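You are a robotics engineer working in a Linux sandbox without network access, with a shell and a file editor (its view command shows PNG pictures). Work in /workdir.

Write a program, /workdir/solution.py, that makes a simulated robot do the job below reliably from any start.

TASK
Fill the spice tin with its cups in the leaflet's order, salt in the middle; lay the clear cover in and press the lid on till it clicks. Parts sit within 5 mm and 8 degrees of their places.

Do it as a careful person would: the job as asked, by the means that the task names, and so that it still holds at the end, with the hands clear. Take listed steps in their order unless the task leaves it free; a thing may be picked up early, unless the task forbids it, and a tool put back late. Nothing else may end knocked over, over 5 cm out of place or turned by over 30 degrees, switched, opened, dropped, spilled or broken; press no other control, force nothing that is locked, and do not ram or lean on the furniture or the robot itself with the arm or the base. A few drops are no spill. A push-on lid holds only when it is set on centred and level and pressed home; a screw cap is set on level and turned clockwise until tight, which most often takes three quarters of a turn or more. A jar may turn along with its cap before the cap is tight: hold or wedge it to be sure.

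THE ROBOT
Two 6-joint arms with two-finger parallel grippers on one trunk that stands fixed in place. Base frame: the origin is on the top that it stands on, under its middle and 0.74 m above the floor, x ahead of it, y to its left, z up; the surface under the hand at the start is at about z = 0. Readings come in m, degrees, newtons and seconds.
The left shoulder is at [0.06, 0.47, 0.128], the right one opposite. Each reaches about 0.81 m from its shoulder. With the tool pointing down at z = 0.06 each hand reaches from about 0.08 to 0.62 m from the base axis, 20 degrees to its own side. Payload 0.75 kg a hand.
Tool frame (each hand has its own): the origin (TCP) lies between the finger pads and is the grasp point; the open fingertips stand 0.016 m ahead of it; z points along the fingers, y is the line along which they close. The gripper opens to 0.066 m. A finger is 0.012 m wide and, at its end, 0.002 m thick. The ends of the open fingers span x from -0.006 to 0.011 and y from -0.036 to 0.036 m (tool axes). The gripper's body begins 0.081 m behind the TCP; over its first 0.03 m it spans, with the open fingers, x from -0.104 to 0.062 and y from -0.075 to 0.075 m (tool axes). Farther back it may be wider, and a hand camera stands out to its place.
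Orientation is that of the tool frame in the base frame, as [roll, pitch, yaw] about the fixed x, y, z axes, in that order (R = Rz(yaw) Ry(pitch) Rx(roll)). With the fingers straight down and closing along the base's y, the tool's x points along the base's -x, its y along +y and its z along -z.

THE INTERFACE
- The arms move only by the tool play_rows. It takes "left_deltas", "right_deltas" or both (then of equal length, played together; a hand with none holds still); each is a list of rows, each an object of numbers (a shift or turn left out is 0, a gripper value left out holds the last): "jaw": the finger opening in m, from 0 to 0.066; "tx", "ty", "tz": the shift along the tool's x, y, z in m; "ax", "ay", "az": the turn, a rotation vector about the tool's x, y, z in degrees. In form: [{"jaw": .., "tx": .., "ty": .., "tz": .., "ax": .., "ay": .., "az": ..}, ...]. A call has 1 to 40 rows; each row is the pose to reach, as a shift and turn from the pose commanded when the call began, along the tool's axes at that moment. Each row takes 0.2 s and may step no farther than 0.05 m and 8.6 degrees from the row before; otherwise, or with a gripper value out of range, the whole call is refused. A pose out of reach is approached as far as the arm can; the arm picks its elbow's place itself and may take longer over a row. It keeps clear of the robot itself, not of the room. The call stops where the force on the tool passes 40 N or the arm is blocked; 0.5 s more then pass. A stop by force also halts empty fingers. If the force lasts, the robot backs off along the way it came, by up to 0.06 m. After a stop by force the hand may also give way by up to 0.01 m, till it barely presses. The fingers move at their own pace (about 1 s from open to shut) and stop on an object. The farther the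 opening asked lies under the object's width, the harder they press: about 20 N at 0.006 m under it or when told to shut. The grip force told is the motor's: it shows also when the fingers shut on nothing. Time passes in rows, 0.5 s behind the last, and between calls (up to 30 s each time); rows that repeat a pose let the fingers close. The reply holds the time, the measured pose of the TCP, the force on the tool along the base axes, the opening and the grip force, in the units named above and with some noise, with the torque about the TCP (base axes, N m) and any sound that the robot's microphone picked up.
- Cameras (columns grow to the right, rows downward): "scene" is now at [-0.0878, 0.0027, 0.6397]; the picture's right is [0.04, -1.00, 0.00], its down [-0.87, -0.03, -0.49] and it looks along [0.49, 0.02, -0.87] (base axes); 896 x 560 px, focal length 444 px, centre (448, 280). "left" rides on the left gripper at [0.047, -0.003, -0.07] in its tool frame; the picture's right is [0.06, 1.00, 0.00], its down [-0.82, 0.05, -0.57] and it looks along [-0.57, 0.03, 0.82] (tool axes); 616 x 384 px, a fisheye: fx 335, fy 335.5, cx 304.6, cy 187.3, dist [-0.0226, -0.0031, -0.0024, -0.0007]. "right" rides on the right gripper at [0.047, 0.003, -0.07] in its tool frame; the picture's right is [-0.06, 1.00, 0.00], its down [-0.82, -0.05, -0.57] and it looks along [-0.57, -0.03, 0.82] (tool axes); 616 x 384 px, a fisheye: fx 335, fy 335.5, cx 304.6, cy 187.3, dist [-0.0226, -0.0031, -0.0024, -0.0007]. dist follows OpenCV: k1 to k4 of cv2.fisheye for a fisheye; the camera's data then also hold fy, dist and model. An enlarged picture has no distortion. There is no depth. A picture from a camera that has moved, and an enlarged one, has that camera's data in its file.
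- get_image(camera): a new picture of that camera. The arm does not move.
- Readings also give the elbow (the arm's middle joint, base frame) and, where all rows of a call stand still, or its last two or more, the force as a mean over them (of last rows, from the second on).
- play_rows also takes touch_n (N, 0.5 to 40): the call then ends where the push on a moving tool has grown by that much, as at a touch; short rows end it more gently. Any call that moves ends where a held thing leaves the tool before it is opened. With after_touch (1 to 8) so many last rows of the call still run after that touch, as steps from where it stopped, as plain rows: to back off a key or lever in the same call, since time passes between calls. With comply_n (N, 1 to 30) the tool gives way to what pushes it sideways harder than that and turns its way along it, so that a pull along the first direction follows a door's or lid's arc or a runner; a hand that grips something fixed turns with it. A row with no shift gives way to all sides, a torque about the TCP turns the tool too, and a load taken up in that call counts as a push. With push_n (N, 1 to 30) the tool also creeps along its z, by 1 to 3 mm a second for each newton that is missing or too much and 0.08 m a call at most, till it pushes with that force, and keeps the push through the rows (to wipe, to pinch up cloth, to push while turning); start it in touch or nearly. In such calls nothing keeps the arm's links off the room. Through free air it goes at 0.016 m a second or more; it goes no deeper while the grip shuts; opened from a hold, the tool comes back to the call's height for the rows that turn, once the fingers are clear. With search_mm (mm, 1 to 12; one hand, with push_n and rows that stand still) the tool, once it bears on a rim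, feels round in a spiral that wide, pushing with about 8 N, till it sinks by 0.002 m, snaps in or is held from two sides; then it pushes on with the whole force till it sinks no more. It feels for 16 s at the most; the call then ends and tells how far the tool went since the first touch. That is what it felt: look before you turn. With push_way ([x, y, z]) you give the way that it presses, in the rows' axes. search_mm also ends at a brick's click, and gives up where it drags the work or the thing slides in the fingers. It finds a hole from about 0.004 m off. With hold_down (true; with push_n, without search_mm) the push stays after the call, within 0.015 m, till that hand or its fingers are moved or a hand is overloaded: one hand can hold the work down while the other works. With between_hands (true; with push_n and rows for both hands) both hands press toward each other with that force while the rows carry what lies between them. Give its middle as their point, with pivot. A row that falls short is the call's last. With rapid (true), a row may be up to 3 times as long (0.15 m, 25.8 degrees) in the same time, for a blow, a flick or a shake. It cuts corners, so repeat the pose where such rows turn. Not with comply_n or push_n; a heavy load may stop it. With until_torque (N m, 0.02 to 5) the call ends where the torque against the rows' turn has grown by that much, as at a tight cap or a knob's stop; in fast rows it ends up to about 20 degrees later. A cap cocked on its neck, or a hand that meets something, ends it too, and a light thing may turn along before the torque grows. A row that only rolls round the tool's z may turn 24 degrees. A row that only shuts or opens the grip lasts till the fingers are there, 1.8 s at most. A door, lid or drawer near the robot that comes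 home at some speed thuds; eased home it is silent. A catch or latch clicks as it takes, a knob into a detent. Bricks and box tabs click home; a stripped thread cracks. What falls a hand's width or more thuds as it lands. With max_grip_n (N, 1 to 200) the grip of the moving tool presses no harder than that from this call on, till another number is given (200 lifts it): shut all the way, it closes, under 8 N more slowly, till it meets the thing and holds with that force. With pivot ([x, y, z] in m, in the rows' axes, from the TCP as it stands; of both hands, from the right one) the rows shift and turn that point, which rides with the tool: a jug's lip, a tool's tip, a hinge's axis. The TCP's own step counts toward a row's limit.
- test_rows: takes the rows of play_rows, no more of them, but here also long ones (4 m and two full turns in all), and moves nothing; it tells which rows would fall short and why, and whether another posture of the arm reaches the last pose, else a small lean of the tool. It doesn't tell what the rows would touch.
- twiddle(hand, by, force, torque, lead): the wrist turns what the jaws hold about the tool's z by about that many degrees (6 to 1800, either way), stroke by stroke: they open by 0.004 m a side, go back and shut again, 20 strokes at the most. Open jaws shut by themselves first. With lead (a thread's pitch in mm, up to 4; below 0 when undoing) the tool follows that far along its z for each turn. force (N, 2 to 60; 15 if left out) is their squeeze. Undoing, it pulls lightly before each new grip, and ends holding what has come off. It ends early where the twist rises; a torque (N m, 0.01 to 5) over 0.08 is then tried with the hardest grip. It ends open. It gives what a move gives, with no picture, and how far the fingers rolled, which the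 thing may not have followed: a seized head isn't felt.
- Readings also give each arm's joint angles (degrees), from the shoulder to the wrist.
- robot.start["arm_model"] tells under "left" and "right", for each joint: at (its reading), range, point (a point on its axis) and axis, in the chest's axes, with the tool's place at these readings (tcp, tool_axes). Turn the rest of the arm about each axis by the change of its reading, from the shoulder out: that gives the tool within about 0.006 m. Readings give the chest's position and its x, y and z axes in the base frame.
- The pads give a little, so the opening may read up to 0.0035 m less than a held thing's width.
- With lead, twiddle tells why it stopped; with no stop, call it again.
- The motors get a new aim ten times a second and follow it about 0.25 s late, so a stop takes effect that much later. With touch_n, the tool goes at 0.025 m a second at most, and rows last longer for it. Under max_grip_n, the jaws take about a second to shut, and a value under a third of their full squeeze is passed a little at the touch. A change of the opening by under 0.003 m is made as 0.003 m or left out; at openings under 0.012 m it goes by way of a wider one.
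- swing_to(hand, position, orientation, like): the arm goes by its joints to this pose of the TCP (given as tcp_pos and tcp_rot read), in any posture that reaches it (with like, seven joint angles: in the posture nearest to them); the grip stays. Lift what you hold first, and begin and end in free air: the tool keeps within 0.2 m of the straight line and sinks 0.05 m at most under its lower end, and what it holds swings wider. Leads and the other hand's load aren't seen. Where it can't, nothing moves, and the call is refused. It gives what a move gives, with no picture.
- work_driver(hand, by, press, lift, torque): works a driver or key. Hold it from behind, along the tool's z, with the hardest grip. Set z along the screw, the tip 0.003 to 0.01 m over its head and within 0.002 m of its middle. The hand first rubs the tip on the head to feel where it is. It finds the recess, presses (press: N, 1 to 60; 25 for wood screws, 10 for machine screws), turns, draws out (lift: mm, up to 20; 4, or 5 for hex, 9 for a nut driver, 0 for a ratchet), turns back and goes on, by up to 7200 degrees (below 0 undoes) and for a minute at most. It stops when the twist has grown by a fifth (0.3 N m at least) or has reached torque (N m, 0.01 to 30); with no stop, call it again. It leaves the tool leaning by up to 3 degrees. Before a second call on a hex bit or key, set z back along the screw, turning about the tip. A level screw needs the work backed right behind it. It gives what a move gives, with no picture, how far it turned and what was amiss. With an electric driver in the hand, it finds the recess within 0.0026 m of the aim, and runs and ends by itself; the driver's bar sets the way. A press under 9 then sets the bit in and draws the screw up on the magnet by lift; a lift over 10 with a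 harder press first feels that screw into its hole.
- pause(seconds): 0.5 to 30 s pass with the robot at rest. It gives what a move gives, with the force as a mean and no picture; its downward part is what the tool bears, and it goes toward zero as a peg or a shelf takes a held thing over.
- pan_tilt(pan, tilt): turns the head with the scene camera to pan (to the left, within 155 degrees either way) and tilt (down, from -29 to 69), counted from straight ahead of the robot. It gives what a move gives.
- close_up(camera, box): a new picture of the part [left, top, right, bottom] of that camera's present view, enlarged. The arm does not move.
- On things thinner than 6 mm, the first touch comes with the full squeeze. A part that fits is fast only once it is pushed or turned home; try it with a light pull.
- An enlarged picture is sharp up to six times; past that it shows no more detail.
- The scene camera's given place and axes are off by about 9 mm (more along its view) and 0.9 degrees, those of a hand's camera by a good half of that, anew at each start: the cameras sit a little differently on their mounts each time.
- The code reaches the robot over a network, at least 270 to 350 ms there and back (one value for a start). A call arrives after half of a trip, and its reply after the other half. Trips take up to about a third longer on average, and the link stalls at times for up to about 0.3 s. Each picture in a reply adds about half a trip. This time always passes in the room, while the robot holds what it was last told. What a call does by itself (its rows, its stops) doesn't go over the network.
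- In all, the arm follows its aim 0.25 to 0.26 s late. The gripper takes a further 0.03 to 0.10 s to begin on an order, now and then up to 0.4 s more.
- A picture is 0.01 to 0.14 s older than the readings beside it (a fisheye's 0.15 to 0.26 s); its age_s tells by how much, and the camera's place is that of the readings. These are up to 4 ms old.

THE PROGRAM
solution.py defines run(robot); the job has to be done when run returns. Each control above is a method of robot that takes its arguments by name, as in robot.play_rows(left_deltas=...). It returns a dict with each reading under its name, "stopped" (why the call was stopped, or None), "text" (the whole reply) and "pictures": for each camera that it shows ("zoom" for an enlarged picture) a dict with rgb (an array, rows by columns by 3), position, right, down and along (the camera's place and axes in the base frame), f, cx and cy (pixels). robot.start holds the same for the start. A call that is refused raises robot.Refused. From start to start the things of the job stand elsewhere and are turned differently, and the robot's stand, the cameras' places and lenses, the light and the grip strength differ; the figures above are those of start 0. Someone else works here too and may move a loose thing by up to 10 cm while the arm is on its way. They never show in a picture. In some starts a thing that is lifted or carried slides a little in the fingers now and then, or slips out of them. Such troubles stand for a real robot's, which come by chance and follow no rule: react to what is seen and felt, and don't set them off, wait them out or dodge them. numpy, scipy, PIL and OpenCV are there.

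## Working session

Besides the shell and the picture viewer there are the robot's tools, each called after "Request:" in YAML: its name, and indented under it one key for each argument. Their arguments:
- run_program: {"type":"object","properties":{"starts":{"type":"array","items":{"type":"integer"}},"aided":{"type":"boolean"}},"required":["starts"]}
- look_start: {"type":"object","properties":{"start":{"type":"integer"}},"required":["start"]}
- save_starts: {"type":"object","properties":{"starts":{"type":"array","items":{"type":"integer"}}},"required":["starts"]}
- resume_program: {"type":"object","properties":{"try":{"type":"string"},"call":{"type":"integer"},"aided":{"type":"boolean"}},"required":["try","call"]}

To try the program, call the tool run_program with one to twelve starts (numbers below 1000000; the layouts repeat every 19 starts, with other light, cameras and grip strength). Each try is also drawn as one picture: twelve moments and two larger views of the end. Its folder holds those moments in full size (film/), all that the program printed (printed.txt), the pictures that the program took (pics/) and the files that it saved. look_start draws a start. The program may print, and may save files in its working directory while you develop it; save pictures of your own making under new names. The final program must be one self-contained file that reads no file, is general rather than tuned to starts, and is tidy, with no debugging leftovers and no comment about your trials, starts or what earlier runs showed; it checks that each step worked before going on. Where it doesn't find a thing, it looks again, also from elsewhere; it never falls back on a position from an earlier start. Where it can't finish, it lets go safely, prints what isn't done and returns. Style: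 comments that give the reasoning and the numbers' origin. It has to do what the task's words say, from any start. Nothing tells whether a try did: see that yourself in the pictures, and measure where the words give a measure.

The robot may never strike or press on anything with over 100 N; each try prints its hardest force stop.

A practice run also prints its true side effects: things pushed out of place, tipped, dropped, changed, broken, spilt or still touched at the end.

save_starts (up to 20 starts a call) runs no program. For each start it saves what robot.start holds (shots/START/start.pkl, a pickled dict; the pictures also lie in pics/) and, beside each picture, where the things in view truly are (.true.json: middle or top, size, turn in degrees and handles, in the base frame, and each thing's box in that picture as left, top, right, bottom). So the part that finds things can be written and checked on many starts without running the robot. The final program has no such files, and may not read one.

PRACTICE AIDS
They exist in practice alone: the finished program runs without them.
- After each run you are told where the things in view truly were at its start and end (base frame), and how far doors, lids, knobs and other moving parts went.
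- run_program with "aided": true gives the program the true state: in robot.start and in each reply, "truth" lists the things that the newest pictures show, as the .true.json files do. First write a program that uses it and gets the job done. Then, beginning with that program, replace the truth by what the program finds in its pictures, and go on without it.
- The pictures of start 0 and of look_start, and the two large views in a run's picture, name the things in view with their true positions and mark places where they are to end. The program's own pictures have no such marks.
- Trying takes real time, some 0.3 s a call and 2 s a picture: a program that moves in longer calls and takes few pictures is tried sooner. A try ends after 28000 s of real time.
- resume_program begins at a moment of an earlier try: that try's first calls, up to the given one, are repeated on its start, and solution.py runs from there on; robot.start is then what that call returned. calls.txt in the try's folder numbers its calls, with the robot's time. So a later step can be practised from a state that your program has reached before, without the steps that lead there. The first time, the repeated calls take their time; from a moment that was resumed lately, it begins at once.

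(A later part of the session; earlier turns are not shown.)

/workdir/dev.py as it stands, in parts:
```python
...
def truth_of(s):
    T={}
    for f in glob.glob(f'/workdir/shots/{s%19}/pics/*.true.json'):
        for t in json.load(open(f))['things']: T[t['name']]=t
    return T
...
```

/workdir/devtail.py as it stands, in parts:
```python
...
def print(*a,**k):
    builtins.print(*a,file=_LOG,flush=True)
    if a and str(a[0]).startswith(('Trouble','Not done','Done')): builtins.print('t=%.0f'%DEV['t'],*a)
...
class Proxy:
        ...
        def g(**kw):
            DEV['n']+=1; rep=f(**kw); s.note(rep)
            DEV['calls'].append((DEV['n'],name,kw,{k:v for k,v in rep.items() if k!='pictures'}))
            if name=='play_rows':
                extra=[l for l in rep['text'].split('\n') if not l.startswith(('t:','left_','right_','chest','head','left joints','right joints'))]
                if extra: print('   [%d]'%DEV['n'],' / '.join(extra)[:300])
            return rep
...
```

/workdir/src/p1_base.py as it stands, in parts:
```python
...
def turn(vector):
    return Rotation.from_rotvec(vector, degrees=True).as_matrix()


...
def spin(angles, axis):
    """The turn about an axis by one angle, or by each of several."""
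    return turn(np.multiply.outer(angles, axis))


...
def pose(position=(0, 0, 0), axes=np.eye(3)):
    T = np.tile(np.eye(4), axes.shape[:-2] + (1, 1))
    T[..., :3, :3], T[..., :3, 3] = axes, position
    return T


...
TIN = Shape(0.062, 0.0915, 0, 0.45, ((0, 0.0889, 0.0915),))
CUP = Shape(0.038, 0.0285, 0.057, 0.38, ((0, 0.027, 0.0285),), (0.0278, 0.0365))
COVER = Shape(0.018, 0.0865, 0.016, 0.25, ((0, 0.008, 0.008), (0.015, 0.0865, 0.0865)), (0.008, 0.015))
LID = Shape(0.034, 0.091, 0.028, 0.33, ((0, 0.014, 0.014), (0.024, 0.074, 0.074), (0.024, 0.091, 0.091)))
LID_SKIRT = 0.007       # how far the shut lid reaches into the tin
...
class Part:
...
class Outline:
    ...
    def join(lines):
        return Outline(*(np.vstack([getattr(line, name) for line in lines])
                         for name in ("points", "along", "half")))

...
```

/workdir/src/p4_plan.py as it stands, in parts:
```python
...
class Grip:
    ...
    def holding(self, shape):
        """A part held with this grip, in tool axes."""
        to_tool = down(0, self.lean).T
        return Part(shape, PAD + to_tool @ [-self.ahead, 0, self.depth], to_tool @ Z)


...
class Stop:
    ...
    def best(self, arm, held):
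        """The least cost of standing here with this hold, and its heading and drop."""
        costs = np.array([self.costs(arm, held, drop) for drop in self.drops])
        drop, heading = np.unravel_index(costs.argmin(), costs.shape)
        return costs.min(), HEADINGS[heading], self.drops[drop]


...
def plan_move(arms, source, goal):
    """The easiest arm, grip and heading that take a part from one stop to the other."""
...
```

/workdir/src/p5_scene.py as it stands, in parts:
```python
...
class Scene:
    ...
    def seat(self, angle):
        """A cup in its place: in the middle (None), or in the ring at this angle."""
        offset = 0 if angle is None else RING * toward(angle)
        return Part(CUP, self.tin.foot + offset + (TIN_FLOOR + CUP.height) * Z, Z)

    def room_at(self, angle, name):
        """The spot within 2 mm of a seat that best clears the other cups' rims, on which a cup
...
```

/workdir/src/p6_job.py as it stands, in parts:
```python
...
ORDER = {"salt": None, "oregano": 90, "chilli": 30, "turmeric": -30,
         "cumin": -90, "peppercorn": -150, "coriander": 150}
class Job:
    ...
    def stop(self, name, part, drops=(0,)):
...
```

```bash
cd /workdir && cat src/p5_scene.py
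```

```text
# ---------------------------------------------------------------- the scene camera

# The spices' colours under white light, roughly, as red, green and blue.
SPICES = {"salt": (235, 232, 222), "oregano": (125, 150, 65), "chilli": (205, 50, 40),
          "turmeric": (240, 165, 30), "cumin": (135, 88, 52), "peppercorn": (62, 58, 54),
          "coriander": (210, 180, 120)}
SPICE_DEPTH = 0.009     # under the cup's rim
# A cup with one side over the board's edge leans by up to some 25 degrees.
CUP_AXES = [Z] + [spin(tilt, toward(way)) @ Z for tilt in (12, 24) for way in range(0, 360, 45)]


def hue(colour):
    """Red and blue against green, and brightness, as logarithms: so a change of
    light shifts all alike.  Brightness varies with shadow and counts for less."""
    red, green, blue = np.log(np.asarray(colour) + 10.0).T
    return np.stack([red - green, 0.7 * (blue - green), 0.35 * green], -1)


def seen_into(tin, eye, points):
    """Which points inside the tin are not hidden by its wall."""
    share = ((tin.top - points) @ tin.axis) / ((eye - points) @ tin.axis)
    return norm(points + share[:, None] * (eye - points) - tin.top) < TIN_BORE - 0.001


def at_height(point, eye, z):
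    """Where the line of sight to a point passes this height."""
    return eye + (point - eye) * (z - eye[2]) / (point[2] - eye[2])


def inside(tin, part):
    return norm((part.top - tin.top)[:2]) < TIN_BORE - 0.01


def cup_outline(cup, tin, eye):
    outline = cup.outline()
    return outline.only(seen_into(tin, eye, outline.points)) if inside(tin, cup) else outline


def spice_colour(view, cup, tin):
    points = np.vstack([cup.circle(radius, SPICE_DEPTH, 24) for radius in (0.004, 0.008, 0.012, 0.016)])
    if inside(tin, cup):
        points = points[seen_into(tin, view.eye, points)]
    colours = view.colours(points) if len(points) else np.empty((0, 3))
    colours = colours[~np.isnan(colours[:, 0])]
    return hue(np.median(colours, 0)) if len(colours) else np.full(3, 9.0)


def board_outline():
    corners = np.c_[BOARD_HALF * [[1, 1], [-1, 1], [-1, -1], [1, -1]], np.zeros(4)]
    return Outline.join([Outline.edge(corners[k - 1], corners[k], 20) for k in range(4)])


class Scene:
    """What stands where, as the scene camera sees it."""
    # The table within the arms' reach, in four overlapping close-ups.
    QUARTERS = [((x0, y0), (x1, y1)) for x0, x1 in ((0, 0.28), (0.26, 0.58))
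                for y0, y1 in ((-0.52, 0.01), (-0.01, 0.52))]

    def __init__(self, robot):
        self.robot = robot
        self.parts = {}
        self.colours = {name: hue(colour) for name, colour in SPICES.items()}
        self.mount = np.eye(4)      # the camera's true place, in the axes of its given one
        self.whole = self.board = None

    @property
    def tin(self):
        return self.parts["tin"]

    def aim(self, pan, tilt):
        self.robot.pan_tilt(pan=pan, tilt=tilt)
        picture = self.robot.get_image(camera="scene")["pictures"]["scene"]
        self.whole = View(picture, View.given_place(picture) @ self.mount)

    def close_up(self, points):
        pixels = self.whole.project(points)
        box = np.clip([pixels.min(0), pixels.max(0)], 0, self.whole.image.shape[1::-1])
        picture = self.robot.close_up(camera="scene", box=box.ravel().tolist())["pictures"]["zoom"]
        return View(picture, View.given_place(picture) @ self.mount)

    def close_up_of(self, part, margin=0.015):
        return self.close_up(np.vstack([part.circle(part.shape.radius + margin, depth) for depth in (-0.02, 0.03)]))

    def find_tin(self):
        """Find the tin, and level the camera on it: its rim is a level circle at a known height."""
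        rim = BOARD_TOP + TIN.height
        heights = rim + np.array([0, -0.02, 0.02, -0.04, 0.04])     # the camera may be far off along its view
        for _, rough in search(self.whole, TIN, (0.05, -0.4), (0.55, 0.4), 4, heights, doubt=(0.015, 2)):
            view = self.close_up_of(rough, 0.03)
            tin, quality = fit_part(view, replace(rough, axis=Z), 0.015, 2, 0.01)
            lid = Part(LID, tin.top + LID.rings[-1][0] * Z, Z)      # its ring is as large as the tin's rim
            if quality > max(TIN.least, fit_part(view, lid, 0.01, 2, 0.005)[1]) and between(tin.axis, Z) < 5:
                if "tin" not in self.parts:
                    along = view.place[:3, 2]
                    change = pose(along * (rim - tin.top[2]) / along[2]) @ about(tin.top, align(tin.axis, Z))
                    self.mount = inverse(view.place) @ change @ view.place
                    self.whole.place, tin = change @ self.whole.place, tin.moved(change)
                self.parts["tin"] = Part(TIN, at_height(tin.top, self.whole.eye, rim), Z)
                return
        if "tin" not in self.parts:     # else the lid may hide it; the hands check it in any case
            raise Trouble("the tin was not found")

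    def find_board(self):
        top_view = TopView(self.whole, (0, -0.6), (0.7, 0.6), BOARD_TOP)
        turns = [pose(axes=spin(angle, Z)) for angle in range(-15, 16)]
        for place, which in top_view.peaks([board_outline().moved(T) for T in turns], 1):
            rough = pose(place) @ turns[which]
            motion, quality = fit(self.whole, board_outline().moved(rough), place, [0.004, 0.004, 0.002, 0, 0, 1], 6)
            if quality > 0.3:
                self.board = pose(-BOARD_TOP * Z) @ motion @ rough
                return
        raise Trouble("the board was not found")

    def survey(self):
        """Find the cups, the lid and the cover, wherever they are."""
        found = {CUP: [], LID: [], COVER: []}
        for low, high in self.QUARTERS:
            view = self.close_up(np.array(list(product((low[0] - 0.03, high[0] + 0.03),
                                                       (low[1] - 0.03, high[1] + 0.03), [0.04]))))
            for shape, count, axes in ((CUP, 10, CUP_AXES), (LID, 2, [Z]), (COVER, 4, [Z])):
                for quality, part in search(view, shape, low, high, count, [BOARD_TOP + shape.height], axes):
                    on_board = apply(inverse(self.board), part.top)
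                    # Beyond the board stands the leaflet, with its printed cups.
                    printed = on_board[0] > BOARD_HALF[0] and abs(on_board[1]) < 0.27
                    if not printed and not inside(self.tin, part) and abs(part.foot[2]) < 0.035:
                        colour = spice_colour(view, part, self.tin) if shape is CUP else None
                        found[shape].append((quality, part, colour))
        self.parts = {"tin": self.tin}
        for name, shape, least in (("lid", LID, 0.4), ("cover", COVER, 0.3)):
            free = [(quality, part) for quality, part, _ in found[shape] if quality > least
                    and all(norm((part.top - other.top)[:2]) > 0.1 for other in self.parts.values())]
            if free:
                self.parts[name] = max(free, key=lambda entry: entry[0])[1]
        self.name_cups(found[CUP] + self.cups_in_tin())

    def measure(self, name):
        """Measure a loose part in a close-up of its own, trying each way that it may lean."""
        if name not in self.parts:
            raise Trouble(f"the {name} was not found")
        part = self.parts[name]
        if part.shape is CUP and inside(self.tin, part):
            return
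        view = self.close_up_of(part)
        axes = [part.axis] + (CUP_AXES[:1] + CUP_AXES[9:] if part.shape is CUP else [])
        part, quality = max((fit_part(view, replace(part, axis=axis), 0.005, 5, 0.008) for axis in axes),
                            key=lambda result: result[1])
        if quality < part.shape.least:
            raise Trouble(f"the {name} is not where it was")
        self.parts[name] = replace(part, axis=Z) if between(part.axis, Z) < 4 else part

    def cups_in_tin(self):
        view = self.close_up_of(self.tin)
        cups = []
        middle = self.seat(None).top
        for quality, rough in search(view, CUP, middle - 0.065, middle + 0.065, 10, [middle[2]]):
            if quality > 0.2 and inside(self.tin, rough):
                cup, quality = self.fit_in_tin(view, rough)
                cups.append((quality, cup, spice_colour(view, cup, self.tin)))
        return cups

    def names_in_tin(self):
        return [name for name, part in self.parts.items() if part.shape is CUP and inside(self.tin, part)]

    def check_tin(self):
        """Measure the tin and the cups in it again, in one close-up."""
        view = self.close_up_of(self.tin)
        tin, quality = fit_part(view, self.tin, (0.003, 0.003, 0.0003), 0.2, 0.012)
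        if quality < 0.45:
            raise Trouble("the tin is not where it was")
        self.parts["tin"] = Part(TIN, np.r_[tin.top[:2], self.tin.top[2]], Z)
        for name in self.names_in_tin():
            self.parts[name], quality = self.fit_in_tin(view, self.parts[name])
            if quality < 0.33:
                raise Trouble(f"the {name} cup is not where it was put")

    def fit_in_tin(self, view, rough):
        """A cup in the tin.  One that stands on the floor is measured best at the floor's known height."""
        outline = cup_outline(rough, self.tin, view.eye)
        motion, quality = fit(view, outline, rough.top, [0.004] * 3 + [5, 5, 0], 30)
        cup, floor = rough.moved(motion), self.seat(None).top[2]
        if abs(cup.top[2] - floor) < 0.006 and between(cup.axis, Z) < 4:
            cup = Part(CUP, at_height(cup.top, view.eye, floor), Z)
            motion, quality = fit(view, cup_outline(cup, self.tin, view.eye), cup.top, [0.001, 0.001, 0, 0, 0, 0], 3)
            cup = cup.moved(motion)
        return cup, quality

    def name_cups(self, candidates):
        """Give each spice the cup that matches its colour best, allowing for the light's colour."""
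        cups = []
        for entry in sorted(candidates, key=lambda entry: -entry[0]):
            if entry[0] > 0.33 and all(norm((entry[1].top - other[1].top)[:2]) > 0.045 for other in cups):
                cups.append(entry)
        if not cups:
            return
        qualities, colours = (np.array([entry[k] for entry in cups]) for k in (0, 2))
        known = np.array(list(self.colours.values()))
        light = np.zeros(3)
        for _ in range(3):
            misfit = norm(colours[None] - light - known[:, None])
            spices, picks = linear_sum_assignment(np.minimum(misfit, 0.6) - 0.5 * np.minimum(qualities, 0.7))
            light = np.median(colours[picks] - known[spices], 0)
        for spice, pick in zip(spices, picks):
            if misfit[spice, pick] < 0.4:
                self.parts[list(self.colours)[spice]] = cups[pick][1]

    def seat(self, angle):
        """A cup in its place: in the middle (None), or in the ring at this angle."""
        offset = 0 if angle is None else RING * toward(angle)
        return Part(CUP, self.tin.foot + offset + (TIN_FLOOR + CUP.height) * Z, Z)

    def room_at(self, angle, name):
        """The spot within 2 mm of a seat that best clears the other cups' rims, on which a cup
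        would catch.  The wall is higher and only guides it, so it needs no margin."""
        seat = self.seat(angle)
        shifts = np.array(list(product(*[np.arange(-0.002, 0.0021, 0.00025)] * 2, [0])))
        tops = seat.top + shifts[norm(shifts) < 0.0021]
        costs = norm(tops - seat.top) ** 2
        costs[norm((tops - self.tin.top)[:, :2]) > TIN_BORE - CUP.radius] = np.inf
        for other in set(self.names_in_tin()) - {name}:
            gaps = norm((tops - self.parts[other].top)[:, :2]) - 2 * CUP.radius
            costs += 3 * np.maximum(0.0035 - gaps, 0) ** 2
        return Part(CUP, tops[costs.argmin()], Z)
```

```bash
cd /workdir && cat src/p6_job.py
```

```text
# ---------------------------------------------------------------- the job

ORDER = {"salt": None, "oregano": 90, "chilli": 30, "turmeric": -30,
         "cumin": -90, "peppercorn": -150, "coriander": 150}


class Job:
    def __init__(self, robot):
        self.robot = robot
        self.arms = [Arm(robot, side) for side in ("left", "right")]
        self.scene = Scene(robot)
        self.order = ORDER
        self.covered = self.shut = False

    def stop(self, name, part, drops=(0,)):
        tin = self.scene.tin
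        in_tin = part.shape is CUP and inside(tin, part)
        above = raised(part)
        if in_tin:      # pass the rim well inside it
            above = above.moved(pose(0.25 * (tin.top - part.top) * [1, 1, 0]))
        others = [other for key, other in self.scene.parts.items() if key != name]
        return Stop(part, others, self.scene.board, above, in_tin, drops)

    # ---- what a hand's camera measures

    def sight(self, arm, name, part):
        """A part that is about to be gripped."""
        seen, quality = fit_part(arm.look(), part, 0.005, 3, 0.012)
        if quality < part.shape.least:
            raise Trouble(f"the {name} is not where it was")
        return replace(seen, axis=Z) if between(seen.axis, Z) < 3 else seen

    def check_hold(self, arm, name):
        """Measure how the part sits in the fingers now.  Returns the picture, with the part masked out."""
        for _ in range(2):
            if not arm.holds():
                raise Trouble(f"the {name} has slipped out of the fingers")
            view = arm.look(masked=arm.held.shape is not CUP)      # a cup is all between the fingers
            T = arm.pose
            part = arm.held.moved(T)
            clear = copy.deepcopy(view)
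            if part.shape is COVER:     # the tin's rim would be taken for the cover's faint edge
                clear.mask(*self.scene.tin.opaque())
            # Between flat pads it can only slide in their plane, and swing about the line between them.
            motion, quality = fit(clear, part.outline_from(view.eye), apply(T, PAD),
                                  [0.003, 0.001, 0.004, 1.5, 4, 1.5], 45, T[:3, :3])
            if quality > part.shape.least:
                break
            arm.set_jaw(0)
        else:
            raise Trouble(f"the {name} does not sit in the fingers as it should")
        part = part.moved(motion)
        arm.held = part.moved(inverse(T))
        view.mask(*part.opaque(), *arm.finger_pieces(T))
        return view

    def sight_tin(self, view, goal):
        """The motion from where the tin is thought to be to where this arm sees it.
        The cups that are in it already give further rims to go by."""
        tin = self.scene.tin
        outline = Outline.join([tin.outline(192)] + [cup_outline(self.scene.parts[name], tin, view.eye)
                                                     for name in self.scene.names_in_tin()])
        motion, quality = fit(view, outline, goal.top, [0.002] * 3 + [0.5] * 3, 25)
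        if quality < 0.33:
            raise Trouble("the tin is not where it was")
        return motion

    # ---- picking up and putting down

    def pick(self, move, name):
        arm, part = move.arm, self.scene.parts[name]
        source = self.stop(name, part)
        held = move.grip.holding(part.shape)
        opening = open_for(part.shape, source.in_tin)
        arm.set_jaw(opening)
        arm.travel(hand_for(part, held, move.heading) @ pose(-HOVER * Z))
        part = self.sight(arm, name, part)
        arm.step(hand_for(part, held, move.heading) @ pose(-0.035 * Z))
        part = self.sight(arm, name, part)
        T = hand_for(part, held, move.heading)
        if arm.ease(T, -T[:3, 2]) > 0.005:
            raise Trouble(f"the fingers did not get down round the {name}")
        arm.set_jaw(0)
        if abs(arm.opening - part.shape.grip_width) > 0.006:
            arm.set_jaw(opening)
            raise Trouble(f"the fingers did not close on the {name}")
        arm.held = part.moved(inverse(arm.pose))
        arm.clicked = False
        del self.scene.parts[name]
        arm.step(pose((0.045 if source.in_tin else 0.025) * Z) @ arm.pose)
        self.check_hold(arm, name)
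        arm.travel(hand_for(source.above, arm.held, move.heading))

    def lower(self, arm, name, goal, gate, slack):
        """Carry the held part over its goal in the tin, and lower it till at most `slack` is
        left.  Its foot first stops at the height `gate`, just over what it could catch on."""
        cost, heading, drop = goal.best(arm, arm.held)
        print("place", heading, drop, cost)
        if np.isinf(cost):
            raise Trouble(f"the {name} cannot be put in as it is held")
        arm.travel(hand_for(goal.above, arm.held, heading))
        up = pose((gate - goal.part.foot[2]) * Z)

        def measured():
            return hand_for(goal.part.moved(self.sight_tin(self.check_hold(arm, name), goal.part)), arm.held, heading)

        T = measured()
        arm.ease(up @ T, unit(apply(arm.pose - up @ T, arm.held.foot)), 0.002)
        for _ in range(3):
            T = measured()
            arm.ease(up @ T, aside=0.0008)
            left = drop + arm.ease(pose(drop * Z) @ T, stride=0.012)
            if left > slack:        # it may have slid down in the fingers, and so be in already
                self.check_hold(arm, name)
                left = (arm.held.moved(arm.pose).top - apply(T, arm.held.top))[2]
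            print("left", left)
            if left < slack:
                return
            arm.step(pose((gate - goal.part.foot[2] - left + 0.003) * Z) @ arm.pose)
        raise Trouble(f"the {name} catches on something on its way in")

    def release(self, arm, opening):
        arm.set_jaw(opening)
        arm.held = None
        self.withdraw(arm)

    def withdraw(self, arm):
        """Back out along the fingers, or lift what they hold straight up, and go to rest."""
        rest = arm.rest_pose()
        if arm.holds():
            part = arm.held.moved(arm.pose)
            arm.step(pose(max(CARRY_FOOT - part.foot[2], 0.005) * Z) @ arm.pose)
            rest = hand_for(Part(part.shape, rest[:3, 3], Z), arm.held, 0)
        elif arm.pose[2, 3] < 0.16:
            arm.step(arm.pose @ pose(-0.025 * Z))
            arm.step(arm.pose @ pose(-(HOVER - 0.025) * Z), 0.02)
        arm.travel(rest)

    def free_spots(self, shape):
        """Stops on the board with room round them, the roomiest first."""
        room = BOARD_HALF - shape.radius - 0.005
        grid = np.array(list(product(np.linspace(-room[0], room[0], 7), np.linspace(-room[1], room[1], 17),
                                     [BOARD_TOP + shape.height])))
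        tops = apply(self.scene.board, grid)
        gaps = np.min([norm((tops - other.top)[:, :2]) - other.shape.radius - shape.radius
                       for other in self.scene.parts.values()], 0)
        return [self.stop(None, Part(shape, tops[k], Z)) for k in np.argsort(-gaps)[:30] if gaps[k] > 0.005]

    def set_aside(self, arm):
        """Put what the arm holds down on a free part of the board."""
        options = [(*spot.best(arm, arm.held), spot) for spot in self.free_spots(arm.held.shape)]
        cost, heading, _, spot = min(options, key=lambda option: option[0])
        arm.travel(hand_for(spot.above, arm.held, heading))
        arm.ease(hand_for(spot.part, arm.held, heading), aside=0.005)
        self.release(arm, WIDE_OPEN)

    def put_in(self, name, place, gate, slack, drops=(0,)):
        """Fetch a part and lower it into the tin.  Returns the arm, which still holds it."""
        self.scene.measure(name)
        goal = self.stop(name, place, drops)
        move = plan_move(self.arms, self.stop(name, self.scene.parts[name]), goal)
        print(name, move.arm.side, move.grip, move.heading, move.cost)
        if np.isinf(move.cost):
            raise Trouble(f"no hand can take the {name} to its place")
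        self.pick(move, name)
        self.lower(move.arm, name, goal, gate, slack)
        return move.arm

    # ---- the steps

    def seated(self, name):
        cup = self.scene.parts.get(name)
        return (cup is not None and between(cup.axis, Z) < 4
                and norm(cup.top - self.scene.seat(self.order[name]).top) < 0.004)

    def put_cup(self, name):
        place = self.scene.room_at(self.order[name], name)
        # Between close neighbours there is no room for the fingertips, and a cup that
        # is two thirds in can only slide down into its place: it may be let go early.
        arm = self.put_in(name, place, place.top[2] + 0.007, 0.014, (0, 0.004, 0.008))
        self.release(arm, open_for(CUP, True))
        self.scene.parts[name] = place
        self.scene.check_tin()

    def put_cover(self):
        place = Part(COVER, self.scene.seat(None).top + COVER.height * Z, Z)
        arm = self.put_in("cover", place, self.scene.tin.top[2] + 0.02, 0.005)
        self.release(arm, open_for(COVER, False))
        self.covered = True

    def put_lid(self):
        place = Part(LID, self.scene.tin.top + (LID.height - LID_SKIRT) * Z, Z)
        arm = self.put_in("lid", place, self.scene.tin.top[2] + 0.007, 0.0045)
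        # The arm is a spring of about 1 N/mm: lower its command till the lid clicks.
        touching = arm.aim
        for depth in np.arange(0.004, 0.08, 0.004):
            if arm.clicked or arm.push > 32:
                break
            stopped = arm.play([pose(-depth * Z) @ touching])["stopped"]
            print("press", depth, arm.push, arm.pose[:3, 3])
            if stopped:
                break
        arm.play([touching])
        if not arm.clicked:
            raise Trouble("the lid did not click")
        self.release(arm, open_for(LID, False))
        self.shut = True

    def look_round(self):
        self.scene.aim(0, 57)
        self.scene.find_tin()
        self.scene.find_board()
        self.scene.survey()

    def work(self):
        for arm in self.arms:
            if norm((arm.pose - arm.rest_pose())[:3, 3]) > 0.03:
                self.withdraw(arm)
        self.look_round()
        for arm in self.arms:
            if arm.holds():
                self.set_aside(arm)
                self.look_round()
            if not arm.calibrated:
                calibrate(arm, self.scene.tin)
                arm.travel(arm.rest_pose())
        while not self.covered and (amiss := [name for name in self.order if not self.seated(name)]):
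            self.put_cup(amiss[0])
        if not self.covered:
            self.put_cover()
            self.scene.close_up_of(self.scene.tin)
        self.put_lid()
        self.scene.close_up_of(self.scene.tin)


def run(robot):
    job = Job(robot)
    for arm in job.arms:
        arm.swing_to_rest()
    for _ in range(7):
        try:
            job.work()
            print("Done")
            return
        except Trouble as trouble:
            print("Trouble:", trouble)
```

```bash
cd /workdir && cat b.sh lg.sh devtail.py tail_job.py t3.py dev.py ed.py t6.py; ls runs | tail -8
```

```text
#!/bin/bash
cat src/p*.py devtail.py ${1:-tail_job.py} > solution.py; python -m pyflakes solution.py 2>/dev/null | grep -v redefinition | head; python -c "import ast;ast.parse(open('solution.py').read())"
#!/bin/bash
# lg.sh RUN [grep -v pattern]: compact log
cat runs/$1*/log.txt | grep -v "fit_part<<genexpr>\|fit_in_tin<\|find_tin\|find_board\|find_mount\|<check_tin" | grep -v "${2:-zzzz}" | sed 's/ sd \[.*//; s/  */ /g' | cut -c1-220
# ======== development only
import pickle, time, traceback
np.set_printoptions(precision=4,suppress=True,linewidth=220)
import builtins
_LOG=open('log.txt','w')
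def print(*a,**k):
    builtins.print(*a,file=_LOG,flush=True)
    if a and str(a[0]).startswith(('Trouble','Not done','Done')): builtins.print('t=%.0f'%DEV['t'],*a)
DEV=dict(n=0,fits=[],truth={},calls=[],t=0)
class Proxy:
    def __init__(s,robot): s.r=robot; s.start=robot.start; s.Refused=robot.Refused; s.note(robot.start)
    def note(s,rep):
        for t in rep.get('truth') or []: DEV['truth'][t['name']]=t
        for k,p in (rep.get('pictures') or {}).items(): p['tag']='%03d_%s'%(DEV['n']+sum(c[1]=='pan_tilt' for c in DEV['calls']),k)
        DEV['t']=rep.get('t',DEV['t'])
    def __getattr__(s,name):
        f=getattr(s.r,name)
        def g(**kw):
            DEV['n']+=1; rep=f(**kw); s.note(rep)
            DEV['calls'].append((DEV['n'],name,kw,{k:v for k,v in rep.items() if k!='pictures'}))
            if name=='play_rows':
                extra=[l for l in rep['text'].split('\n') if not l.startswith(('t:','left_','right_','chest','head','left joints','right joints'))]
                if extra: print('   [%d]'%DEV['n'],' / '.join(extra)[:300])
            return rep
        return g
_vi=View.__init__
def _init(s,picture,place): _vi(s,picture,place); s.tag=picture.get('tag')
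View.__init__=_init
_fit=fit
def fit(view,outline,pivot,doubt,reach,axes=np.eye(3),**k):
    m,q=_fit(view,outline,pivot,doubt,reach,axes,**k)
    import sys
    fr=sys._getframe(1); who=fr.f_code.co_name+'<'+fr.f_back.f_code.co_name
    if 'search' not in who:
        DEV['fits'].append(dict(tag=view.tag,who=who,place=view.place.copy(),mask=np.packbits(np.isnan(view.image[...,0])),outline=(outline.points,outline.along,outline.half),pivot=pivot,doubt=doubt,reach=reach,axes=axes,motion=m,q=q))
        print('   fit',view.tag,who,'q %.2f'%q,'shift',np.round((apply(m,pivot)-pivot)*1e3,1),'turn',np.round(turn_of(m),1))
    return m,q
_step=Arm.step
def _st(s,T,*a,**k):
    p0=s.pose; _step(s,T,*a,**k); e=(s.pose-T)[:3,3]*1e3; A=spin(s.angles[0],Z)
    print('   step[%d] z %.1f err r,t,z'%(DEV['n'],s.pose[2,3]*1e3),np.round(e@A,1),'rot',np.round(turn_of(s.pose[:3,:3]@T[:3,:3].T)@A,1),'way',s.way[:3],'trim',np.round(s.trim[:3],2),'bend %.0f'%s.angles[2])
Arm.step=_st
def true_rel():
    T=DEV['truth']
    if 'round spice tin' not in T: return
    c=np.array(T['round spice tin']['centre']); out=['tin %s'%c]
    for n,t in T.items():
        d=np.array(t.get('centre',[9,9,9]))-c
        if norm(d[:2])<0.09 and 'round' not in n and 'board' not in n: out.append('%s r%.0f a%.1f z%.0f t%s'%(n[:4],norm(d[:2])*1e3,heading_of(d),t['centre'][2]*1e3,t.get('tilt')))
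    print('   TRUE',' | '.join(out))
def dev_run(f,robot):
    try: f(Proxy(robot))
    except Exception: print(traceback.format_exc()); builtins.print(traceback.format_exc()[-400:])
    finally: pickle.dump(DEV,open("dev.pkl","wb"))

_so=solve_offsets
def solve_offsets(a,tin,s):
    m=_so(a,tin,s); print('CAL',a.side,len(s),'miss %.1f'%(m*1e3),a.offsets.round(1),(a.shift*1e3).round(1),((a.mount-a.given_mount)[:3,3]*1e3).round(1),turn_of(inverse(a.given_mount)@a.mount).round(1)); return m
_ch=Job.check_hold
def _c(s,arm,name):
    v=_ch(s,arm,name); print('   held',name,(arm.held.top*1e3).round(1),'axis',np.degrees(arm.held.axis[:2]).round(1),'op',arm.opening); return v
Job.check_hold=_c
_ct=Scene.check_tin
def _t(s,*a):
    names=s.names_in_tin(); r=_ct(s,*a); true_rel(); print('   SEEN',' | '.join('%s r%.1f a%.1f z%.1f t%.0f'%(n[:4],norm((s.parts[n].top-s.tin.top)[:2])*1e3,heading_of(s.parts[n].top-s.tin.top),s.parts[n].top[2]*1e3,between(s.parts[n].axis,Z)) for n in names)); return r
Scene.check_tin=_t
_run=run
def run(robot): dev_run(_run,robot)
from dev import *
# planner over the 19 layouts with true positions
st=pickle.load(open('shots/0/start.pkl','rb'))
class R: start=st
arms=[Arm(R,s) for s in ('left','right')]
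ORDER=[('salt',None),('oregano',90),('chilli',30),('turmeric',-30),('cumin',-90),('peppercorn',-150),('coriander',150)]
def stop(part,others,board,tin):
    inn=norm((part.top-tin.top)[:2])<0.08 and part.shape is CUP
    ab=raised(part)
    if inn: ab=replace(ab,top=ab.top+0.25*np.r_[(tin.top-part.top)[:2],0])
    return Stop(part,others,board,ab,inn)
for s in range(19):
    T=truth_of(s); P={}
    def mk(n,sh):
        c=np.array(T[n]['centre']); ax=turn(-T[n].get('tilt',0)*Y)@Z
        return Part(sh,c+ax*sh.height/2,ax)
    for n,_ in ORDER: P[n]=mk(n+' cup',CUP)
    tin=P['tin']=mk('round spice tin',TIN); P['cover']=mk('clear cover',COVER); P['lid']=mk('spice tin lid',LID)
    b=T['dark wooden board']; board=pose(np.r_[b['centre'][:2],0],spin(b['yaw']+90,Z))
    out=[]; t0=time.time()
    for n,a in ORDER+[('cover',None),('lid',None)]:
        z={'cover':0.070,'lid':0.1}.get(n,0.052)
        g=Part(P[n].shape,np.r_[tin.top[:2],z]+(0 if a is None else 0.06*toward(a)),Z)
        O=[p for k,p in P.items() if k!=n]
        m=plan_move(arms,stop(P[n],O,board,tin),stop(g,O,board,tin)); P[n]=g
        out.append('%s%3d%s%4.1f'%(m.arm.side[0],m.grip.lean,'+' if m.grip.ahead else ' ',m.cost) if np.isfinite(m.cost) else '    -    ')
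    print('%2d'%s,' |'.join(out),'%.1fs'%(time.time()-t0))
import json,glob,sys,time,pickle,os
from PIL import Image
for f in sorted(glob.glob('/workdir/src/p[0-9]*.py')): exec(compile(open(f).read(),f,'exec'))
from mont import mont
np.set_printoptions(precision=4,suppress=True,linewidth=200)
def loadpic(f):
    p=json.load(open(f.replace('.png','.json'))); p={k:(np.array(v) if isinstance(v,list) else v) for k,v in p.items()}
    p['rgb']=np.array(Image.open(f).convert('RGB')); return p
def truth_of(s):
    T={}
    for f in glob.glob(f'/workdir/shots/{s%19}/pics/*.true.json'):
        for t in json.load(open(f))['things']: T[t['name']]=t
    return T
def draw(view,outl,img=None,col=(0,255,0)):
    img=np.nan_to_num(view.image).astype(np.uint8) if img is None else img
    for sg in (-1,1):
        for u in view.project(outl.points+sg*outl.half):
            if 0<=u[0]<img.shape[1]-1 and 0<=u[1]<img.shape[0]-1: img[int(round(u[1])),int(round(u[0]))]=col
    return img
def picfile(run,tag):
    D=pickle.load(open(f'{run}/dev.pkl','rb')); fs=sorted(f for f in glob.glob(f'{run}/pics/*.png') if not os.path.basename(f).startswith('000'))
    tags=['%03d'%(c[0]+sum(d[1]=='pan_tilt' for d in D['calls'][:c[0]])) for c in D['calls'] if c[1] in('get_image','close_up')]
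    return fs[tags.index(tag[:3])]
def replay(run,i,show=True):
    D=pickle.load(open(f'{run}/dev.pkl','rb')) if isinstance(run,str) else run
    F=D['fits'][i]; p=loadpic(picfile(run,F['tag'])); v=View(p,F['place'])
    m=np.unpackbits(F['mask'])[:v.image[...,0].size].reshape(v.image.shape[:2])>0
    raw=p['rgb'].copy(); raw[m]=raw[m]//2+[60,0,60]; v.image[m]=np.nan
    O=Outline(*F['outline']); img=draw(v,O,raw,(255,0,0)); img=draw(v,O.moved(F['motion']),img)
    return v,O,F,img
def fits(run,tag):
    D=pickle.load(open(f'{run}/dev.pkl','rb')); return [i for i,F in enumerate(D['fits']) if F['tag'].startswith(tag)]
def show(run,tags,cols=2,scale=1.0):
    ims=[]
    for t in tags:
        img=None
        for i in fits(run,t):
            v,O,F,im=replay(run,i)
            img=im if img is None else draw(v,O.moved(F['motion']),img)
        ims.append(img if img is not None else picfile(run,t))
    mont(ims,'pics/a.png',cols,scale)

def edit(f,*pairs):
    s=open(f).read()
    for a,b in pairs:
        assert s.count(a)==1,(f,s.count(a),a)
        s=s.replace(a,b)
    open(f,'w').write(s)
def cut(f,a,b,new):
    s=open(f).read(); i=s.index(a); j=s.index(b,i) if b else len(s)
    open(f,'w').write(s[:i]+new+s[j:])
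P1,P2,P3,P4,P5,P6=('src/p%s.py'%n for n in('1_base','2_vision','3_arm','4_plan','5_scene','6_job'))
exec(open('dev.py').read())
run=sorted(glob.glob('runs/'+sys.argv[1]+'*'))[0]
show(run,sys.argv[2:],2 if len(sys.argv)<7 else 3,1.3 if len(sys.argv)<7 else 1)
010_start0
011_start0
012_start1
013_start1
014_start0
015_start0
016_start0
017_start0
```

```bash
cd /workdir && cat > t3.py <<'EOF'
from dev import *
# planner over the 19 layouts with true positions
st=pickle.load(open('shots/0/start.pkl','rb'))
class R: start=st
job=Job(R)
for s in range(19):
    T=truth_of(s); P={}
    def mk(n,sh):
        c=np.array(T[n]['centre']); ax=turn(-T[n].get('tilt',0)*Y)@Z
        return Part(sh,c+ax*sh.height/2,ax)
    for n in ORDER: P[n]=mk(n+' cup',CUP)
    tin=P['tin']=mk('round spice tin',TIN); P['cover']=mk('clear cover',COVER); P['lid']=mk('spice tin lid',LID)
    b=T.get('dark wooden board') or dict(centre=[tin.top[0],0,0],yaw=-90); board=pose(np.r_[b['centre'][:2],0],spin(b['yaw']+90,Z))
    job.scene.parts=P; job.scene.board=board
    out=[]; t0=time.time()
    for n in list(ORDER)+['cover','lid']:
        if n=='cover': g=Part(COVER, job.scene.seat(None).top + COVER.height * Z, Z); dr=(0,)
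        elif n=='lid': g=Part(LID, tin.top + (LID.height - LID_SKIRT) * Z, Z); dr=(0,)
        else: g=job.scene.room_at(ORDER[n],n); dr=(0,.004,.008)
        goal=job.stop(n,g,dr)
        m=plan_move(job.arms,job.stop(n,P[n]),goal); P[n]=g
        d=goal.best(m.arm,m.grip.holding(g.shape))[2]
        out.append('%s%3d%s%4.1f%s'%(m.arm.side[0],m.grip.lean,'+' if m.grip.ahead else ' ',m.cost,' v'[int(d>0)]) if np.isfinite(m.cost) else '    -     ')
    print('%2d'%s,'|'.join(out),'%.1fs'%(time.time()-t0))
EOF
python t3.py; ./b.sh
```

```text
 0 r 10  0.1 |r 20  0.5 |r 25  2.5 |l 20  2.3v|r  5  3.1v|l 20  3.2v|l 10+ 4.2v|l  0  1.2 |r  5  0.1  4.0s
 1 r 30  1.6 |r 30  2.4 |r 10  2.4v|l 10  2.7v|l 30  2.5v|l 30  3.2v|l 15+ 4.7v|l  0  1.5 |r 10  0.2  3.9s
 2 r 15  0.3 |r 25  0.8 |l 20  2.0v|l 20  3.0v|l 35  2.8 |l 10  2.3v|l  0+ 3.4v|l  0  1.0 |r 15  0.3  5.0s
 3 r  0  0.8 |r 10  0.1 |r 20  1.9v|l 25  2.4 |r-20  2.6 |r 30  3.2v|r 30+ 5.6v|l 10  1.9 |r  0  0.0  4.3s
 4 r 15  1.4 |r 10  0.1 |r 20  2.0v|l 20  2.1v|r -5  2.5v|l 10  2.4v|l  0+ 3.7v|l  0  1.0 |r  0  0.0  4.7s
 5 r  0  0.9 |r 15  0.3 |r 20  1.9v|l 25  2.4 |r-20  2.6 |r 35  3.1 |r 30+ 5.6v|l 10  1.9 |r  0  0.0  4.3s
 6 r  5  0.0 |r 15  0.7 |r 25  2.4 |l 20  2.1v|r 10  3.2v|l 10  2.7v|l  0+ 3.9v|l  0  1.2 |r  5  0.1  4.8s
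 7 r  0  0.0 |r 10  0.3 |r 20  1.9v|l 25  2.5 |r-20  2.6 |r 35  3.3 |r 30+ 5.6v|l 10  1.9 |r  0  0.0  4.1s
 8 r  0  0.0 |r 10  0.1 |r 20  1.9v|l 30  2.3v|r-20  2.5 |r 35  3.2 |r 30+ 5.5v|l 15  1.9 |r  0  0.0  4.4s
 9 r  0  0.3 |r 10  0.2 |r 20  1.9v|l 25  2.4 |r-20  2.6 |r 35  3.3 |r 30+ 5.6v|l 10  1.9 |r  0  0.0  4.3s
10 r  0  0.0 |r 10  0.1 |r 20  1.9v|l 25  2.2 |r -5  2.7v|l 15+ 4.3v|r 30+ 5.6v|l  5  1.5 |r  0  0.0  4.1s
11 r 10  0.2 |r 35  2.0 |l 25  2.3 |l 10  2.3v|l 35  9.0 |l 10  2.3v|l-20+ 8.5v|l  0  1.0 |r 10  0.2  3.9s
12 r  0  0.1 |r 15  0.3 |r 20  1.9v|l 25  2.4 |r-20  2.6 |r-20  2.6 |r 30+ 5.6v|l 10  1.9 |r  0  0.0  4.7s
13 r  0  0.5 |r 25  0.9 |r 20  2.1v|l 20  3.3v|r -5  2.6v|l 10  2.4v|l  0+ 3.7v|l  0  1.0 |r  0  0.0  4.5s
14 r  0  0.0 |r 10  0.1 |r 20  1.9v|l 25  2.4 |r-20  2.6 |r 35  3.4 |r 30+ 5.6v|l 10  1.9 |r  0  0.0  4.4s
15 r  0  0.9 |r 10  0.1 |r 20  1.9v|l 25  2.7 |r-20  2.5 |r 25  2.9 |r 25+ 4.8v|l 15  1.9 |r  0  0.0  4.5s
16 r 20  0.7 |r 30  1.2 |r 20  2.1v|l 20  2.1v|r -5  2.6v|l 10  2.5v|l  0+ 3.7v|l  0  1.0 |r  0  0.0  4.2s
17 r  0  0.1 |r 10  0.4 |r 20  1.9v|l 30  2.3v|r-20  2.6 |r 35  3.9 |r 30+ 5.6v|l 10  1.9 |r  0  0.0  5.0s
18 r 10  0.5 |r 10  0.4 |r 20  1.9v|l 25  2.6 |r-20  2.6 |l 25  8.1v|r 30+ 5.6v|l 10  1.9 |r  0  0.0  4.3s
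```

Request:
run_program:
  starts: [1,2,3]
  aided: true

```text
start 1: the program ran to its end; ended at 166 s after 91 calls; force stops 0; side effects: none; picture: runs/018_start1/film.png
truly, at the start (base frame, m): round spice tin middle [0.22, -0.005, 0.043], turned -90.0 degrees; salt cup middle [0.061, -0.161, 0.019], turned 135.0 degrees; turmeric cup middle [0.135, 0.282, 0.031], turned 87.0 degrees; chilli cup middle [0.377, -0.005, 0.031], turned -90.0 degrees; oregano cup middle [0.095, -0.303, 0.027], turned -176.0 degrees; coriander cup middle [0.377, 0.083, 0.031], turned -90.0 degrees; peppercorn cup middle [0.064, 0.153, 0.019], turned 12.0 degrees; cumin cup middle [0.377, -0.093, 0.031], turned -90.0 degrees; clear cover middle [0.313, 0.227, 0.021], turned -90.0 degrees; spice tin lid middle [0.277, -0.298, 0.029], turned -92.0 degrees; dark wooden board middle [0.265, -0.005, 0.006], turned -90.0 degrees; red napkin middle [0.256, 0.485, 0.021], its own corners [[0.215, 0.505, 0.001], [0.241, 0.385, 0.003], [0.231, 0.545, 0.03], [0.266, 0.573, 0.001]], 20% lying open; spice tin leaflet middle [0.525, -0.005, 0.133], turned -90.0 degrees
truly, at the end (base frame, m): round spice tin middle [0.22, -0.005, 0.043], turned -90.0 degrees; salt cup middle [-0.029, -0.126, 0.019], turned 135.0 degrees; turmeric cup middle [0.135, 0.282, 0.031], turned 87.0 degrees; chilli cup middle [0.377, -0.005, 0.031], turned -90.0 degrees; oregano cup middle [0.095, -0.303, 0.027], turned -176.0 degrees; coriander cup middle [0.377, 0.083, 0.031], turned -90.0 degrees; peppercorn cup middle [0.064, 0.153, 0.019], turned 12.0 degrees; cumin cup middle [0.377, -0.093, 0.031], turned -90.0 degrees; clear cover middle [0.313, 0.227, 0.021], turned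 -90.0 degrees; spice tin lid middle [0.277, -0.298, 0.029], turned -92.0 degrees; red napkin middle [0.256, 0.485, 0.021], its own corners [[0.215, 0.505, 0.001], [0.241, 0.385, 0.003], [0.231, 0.545, 0.03], [0.266, 0.573, 0.001]], 20% lying open; red tape gun middle [0.059, 0.766, 0.029], turned 10.0 degrees
t=98 Trouble: the salt is not where it was
t=110 Trouble: the salt was not found
t=120 Trouble: the salt was not found
t=130 Trouble: the salt was not found
t=140 Trouble: the salt was not found
t=149 Trouble: the salt was not found
t=158 Trouble: the salt was not found

start 2: the program ran to its end; ended at 418 s after 248 calls; force stops 0; side effects: none; picture: runs/018_start2/film.png
truly, at the start (base frame, m): round spice tin middle [0.32, 0.045, 0.043], turned -90.0 degrees; salt cup middle [0.171, -0.2, 0.019], turned 16.0 degrees; turmeric cup middle [0.192, 0.328, 0.026], turned 36.0 degrees; chilli cup middle [0.474, 0.032, 0.031], turned 85.0 degrees; oregano cup middle [0.216, -0.112, 0.031], turned 53.0 degrees; coriander cup middle [0.477, 0.133, 0.031], turned -90.0 degrees; peppercorn cup middle [0.233, 0.22, 0.031], turned -14.0 degrees; cumin cup middle [0.477, -0.043, 0.031], turned -90.0 degrees; clear cover middle [0.413, 0.277, 0.021], turned -90.0 degrees; spice tin lid middle [0.413, -0.187, 0.029], turned -90.0 degrees; red napkin middle [0.356, 0.535, 0.021], its own corners [[0.315, 0.555, 0.001], [0.341, 0.435, 0.003], [0.331, 0.595, 0.03], [0.366, 0.623, 0.001]], 20% lying open; dark wooden board middle [0.365, 0.045, 0.006], turned -90.0 degrees
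truly, at the end (base frame, m): round spice tin middle [0.32, 0.045, 0.043], turned -90.0 degrees; salt cup middle [0.321, 0.046, 0.035], turned 9.0 degrees; turmeric cup middle [0.37, 0.017, 0.035], turned 160.0 degrees; chilli cup middle [0.37, 0.075, 0.035], turned 141.0 degrees; oregano cup middle [0.318, 0.106, 0.035], turned 47.0 degrees; coriander cup middle [0.477, 0.133, 0.031], turned -90.0 degrees; peppercorn cup middle [0.233, 0.22, 0.031], turned -14.0 degrees; cumin cup middle [0.311, -0.01, 0.044], turned -90.0 degrees; clear cover middle [0.413, 0.277, 0.021], turned -90.0 degrees; spice tin lid middle [0.413, -0.187, 0.029], turned -90.0 degrees; red napkin middle [0.356, 0.535, 0.021], its own corners [[0.315, 0.555, 0.001], [0.341, 0.435, 0.003], [0.331, 0.595, 0.03], [0.366, 0.623, 0.001]], 20% lying open; red tape gun middle [0.159, 0.816, 0.029], turned 10.0 degrees
t=101 Trouble: the right arm was stopped in row 6 (right hand): the held thing left the tool; the commanded pose is now the measured one
t=359 Trouble: the left arm was stopped in row 11 (left hand): the held thing left the tool; the commanded pose is now the measured one
t=369 Trouble: the cumin was not found
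t=379 Trouble: the cumin was not found
t=390 Trouble: the cumin was not found
t=400 Trouble: the cumin was not found
t=410 Trouble: the cumin was not found

start 3: the program ran to its end; ended at 516 s after 303 calls; force stops 0; side effects: none; picture: runs/018_start3/film.png
truly, at the start (base frame, m): round spice tin middle [0.32, -0.055, 0.043], turned -90.0 degrees; salt cup middle [0.172, -0.336, 0.019], turned 89.0 degrees; turmeric cup middle [0.163, 0.196, 0.019], turned 29.0 degrees; chilli cup middle [0.477, -0.055, 0.031], turned -90.0 degrees; oregano cup middle [0.22, -0.212, 0.031], turned 122.0 degrees; coriander cup middle [0.477, 0.033, 0.031], turned -90.0 degrees; peppercorn cup middle [0.163, 0.084, 0.019], turned 121.0 degrees; cumin cup middle [0.477, -0.143, 0.031], turned -90.0 degrees; clear cover middle [0.374, 0.21, 0.021], turned -171.0 degrees; spice tin lid middle [0.413, -0.287, 0.029], turned -90.0 degrees; dark wooden board middle [0.365, -0.055, 0.006], turned -90.0 degrees; spice tin leaflet middle [0.629, -0.069, 0.133], turned -90.0 degrees; red napkin middle [0.356, 0.435, 0.021], its own corners [[0.315, 0.455, 0.001], [0.341, 0.335, 0.003], [0.331, 0.495, 0.03], [0.366, 0.523, 0.001]], 20% lying open
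truly, at the end (base frame, m): round spice tin middle [0.32, -0.055, 0.043], turned -90.0 degrees; salt cup middle [0.32, -0.054, 0.035], turned 41.0 degrees; turmeric cup middle [0.371, -0.085, 0.035], turned 78.0 degrees; chilli cup middle [0.372, -0.024, 0.035], turned -115.0 degrees; oregano cup middle [0.32, 0.004, 0.035], turned -158.0 degrees; coriander cup middle [0.268, -0.026, 0.035], turned 0.0 degrees; peppercorn cup middle [0.269, -0.083, 0.035], turned 172.0 degrees; cumin cup middle [0.318, -0.114, 0.035], turned -160.0 degrees; clear cover middle [0.32, -0.055, 0.063], turned -157.0 degrees; spice tin lid middle [0.32, -0.055, 0.084], turned -60.0 degrees; red napkin middle [0.356, 0.435, 0.021], its own corners [[0.315, 0.455, 0.001], [0.341, 0.335, 0.003], [0.331, 0.495, 0.03], [0.366, 0.523, 0.001]], 20% lying open; red tape gun middle [0.159, 0.716, 0.029], turned 10.0 degrees
t=515 Done
```

View /workdir/runs/018_start1/film.png

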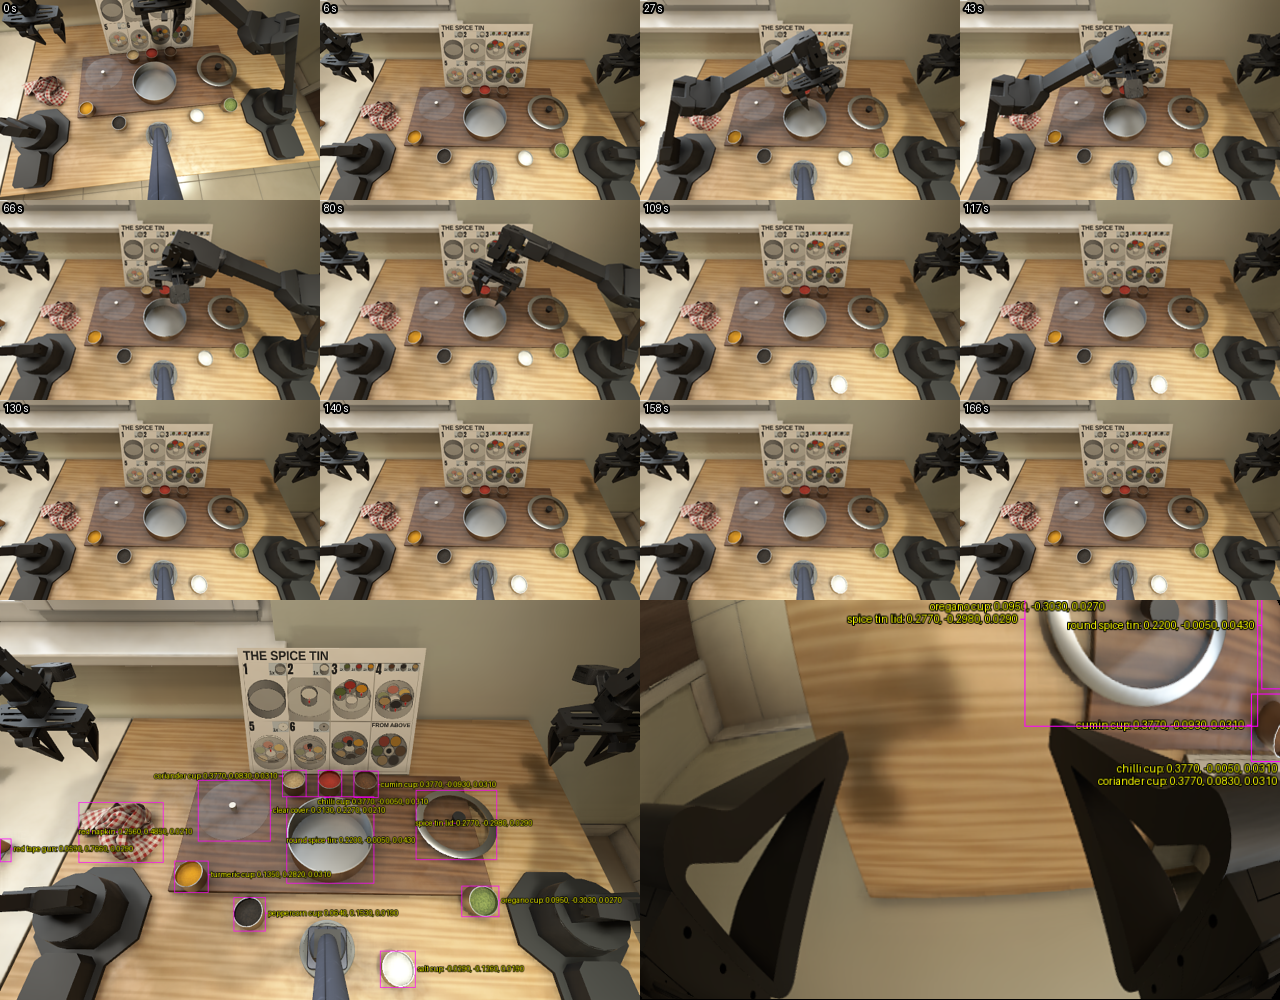

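```bash
cd /workdir && ./lg.sh 018_start1 | head -40; python - <<'EOF'
import pickle,numpy as np
st=pickle.load(open('shots/0/start.pkl','rb'))
print(st['arm_model']['right'])
EOF
```

```text
CAL left 6 miss 0.5 [-0.6 0.2 -0.3 -0.4 -0.8 -0.3] [-10.6 -13.6 -0.3] [ 0.3 0.5 -0.6] [-0.3 -0.2 0. ]
CAL right 6 miss 0.5 [-0.1 -0.4 -0.2 2.2 1.3 -4.1] [ -2.2 -18.2 3.5] [ 5.9 2.8 -13.5] [-0.7 0.2 -0.2]
salt right Grip(lean=35, ahead=0, depth=0.015) 155.0 2.048304098281661
 fit 041_right fit_part<sight q 0.07 shift [ 0.4 0.4 -6.4] turn [-3.5 -7.8 0. ]
Trouble: the salt is not where it was
 step[41] z 103.2 err r,t,z [ 0.3 -0.7 0.3] rot [-0.1 -0.3 0.3] way [-1. 1. -1.] trim [ 0.05 -0.02 0.05] bend 119
 step[42] z 132.4 err r,t,z [ 0.1 -0.1 0.4] rot [-0.3 -0.1 -0. ] way [-1. 1. -1.] trim [-0.04 -0.1 0.09] bend 115
Trouble: the salt was not found
Trouble: the salt was not found
Trouble: the salt was not found
Trouble: the salt was not found
Trouble: the salt was not found
Trouble: the salt was not found
{'at': [63.04, 34.82, 0.0, 37.27, 0.04, 108.89, 62.73], 'range': [[-175.0, 175.0], [-104.0, 70.0], [0.0, 0.0], [2.0, 178.0], [-175.0, 175.0], [-105.0, 126.0], [-175.0, 175.0]], 'point': [[0.06, -0.47, -0.048], [0.06, -0.47, 0.0], [0.06, -0.47, 0.0], [0.1598, -0.2737, 0.2123], [0.2461, -0.1041, 0.2738], [0.2892, -0.0193, 0.3045], [0.2884, -0.0208, 0.1998]], 'axis': [[0.0, 0.0, 1.0], [-0.8913, 0.4533, 0.0], [0.0, 0.0, 0.0], [-0.8913, 0.4533, 0.0], [0.4314, 0.8482, 0.3074], [-0.8914, 0.4531, 0.0007], [-0.0085, -0.0151, -0.9999]], 'slides': [False, False, False, False, False, False, False], 'tcp': [0.2876, -0.0223, 0.1048], 'tool_axes': [[-1.0, -0.0048, 0.0077], [-0.005, 0.9999, -0.015], [-0.0077, -0.0151, -0.9999]]}
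```

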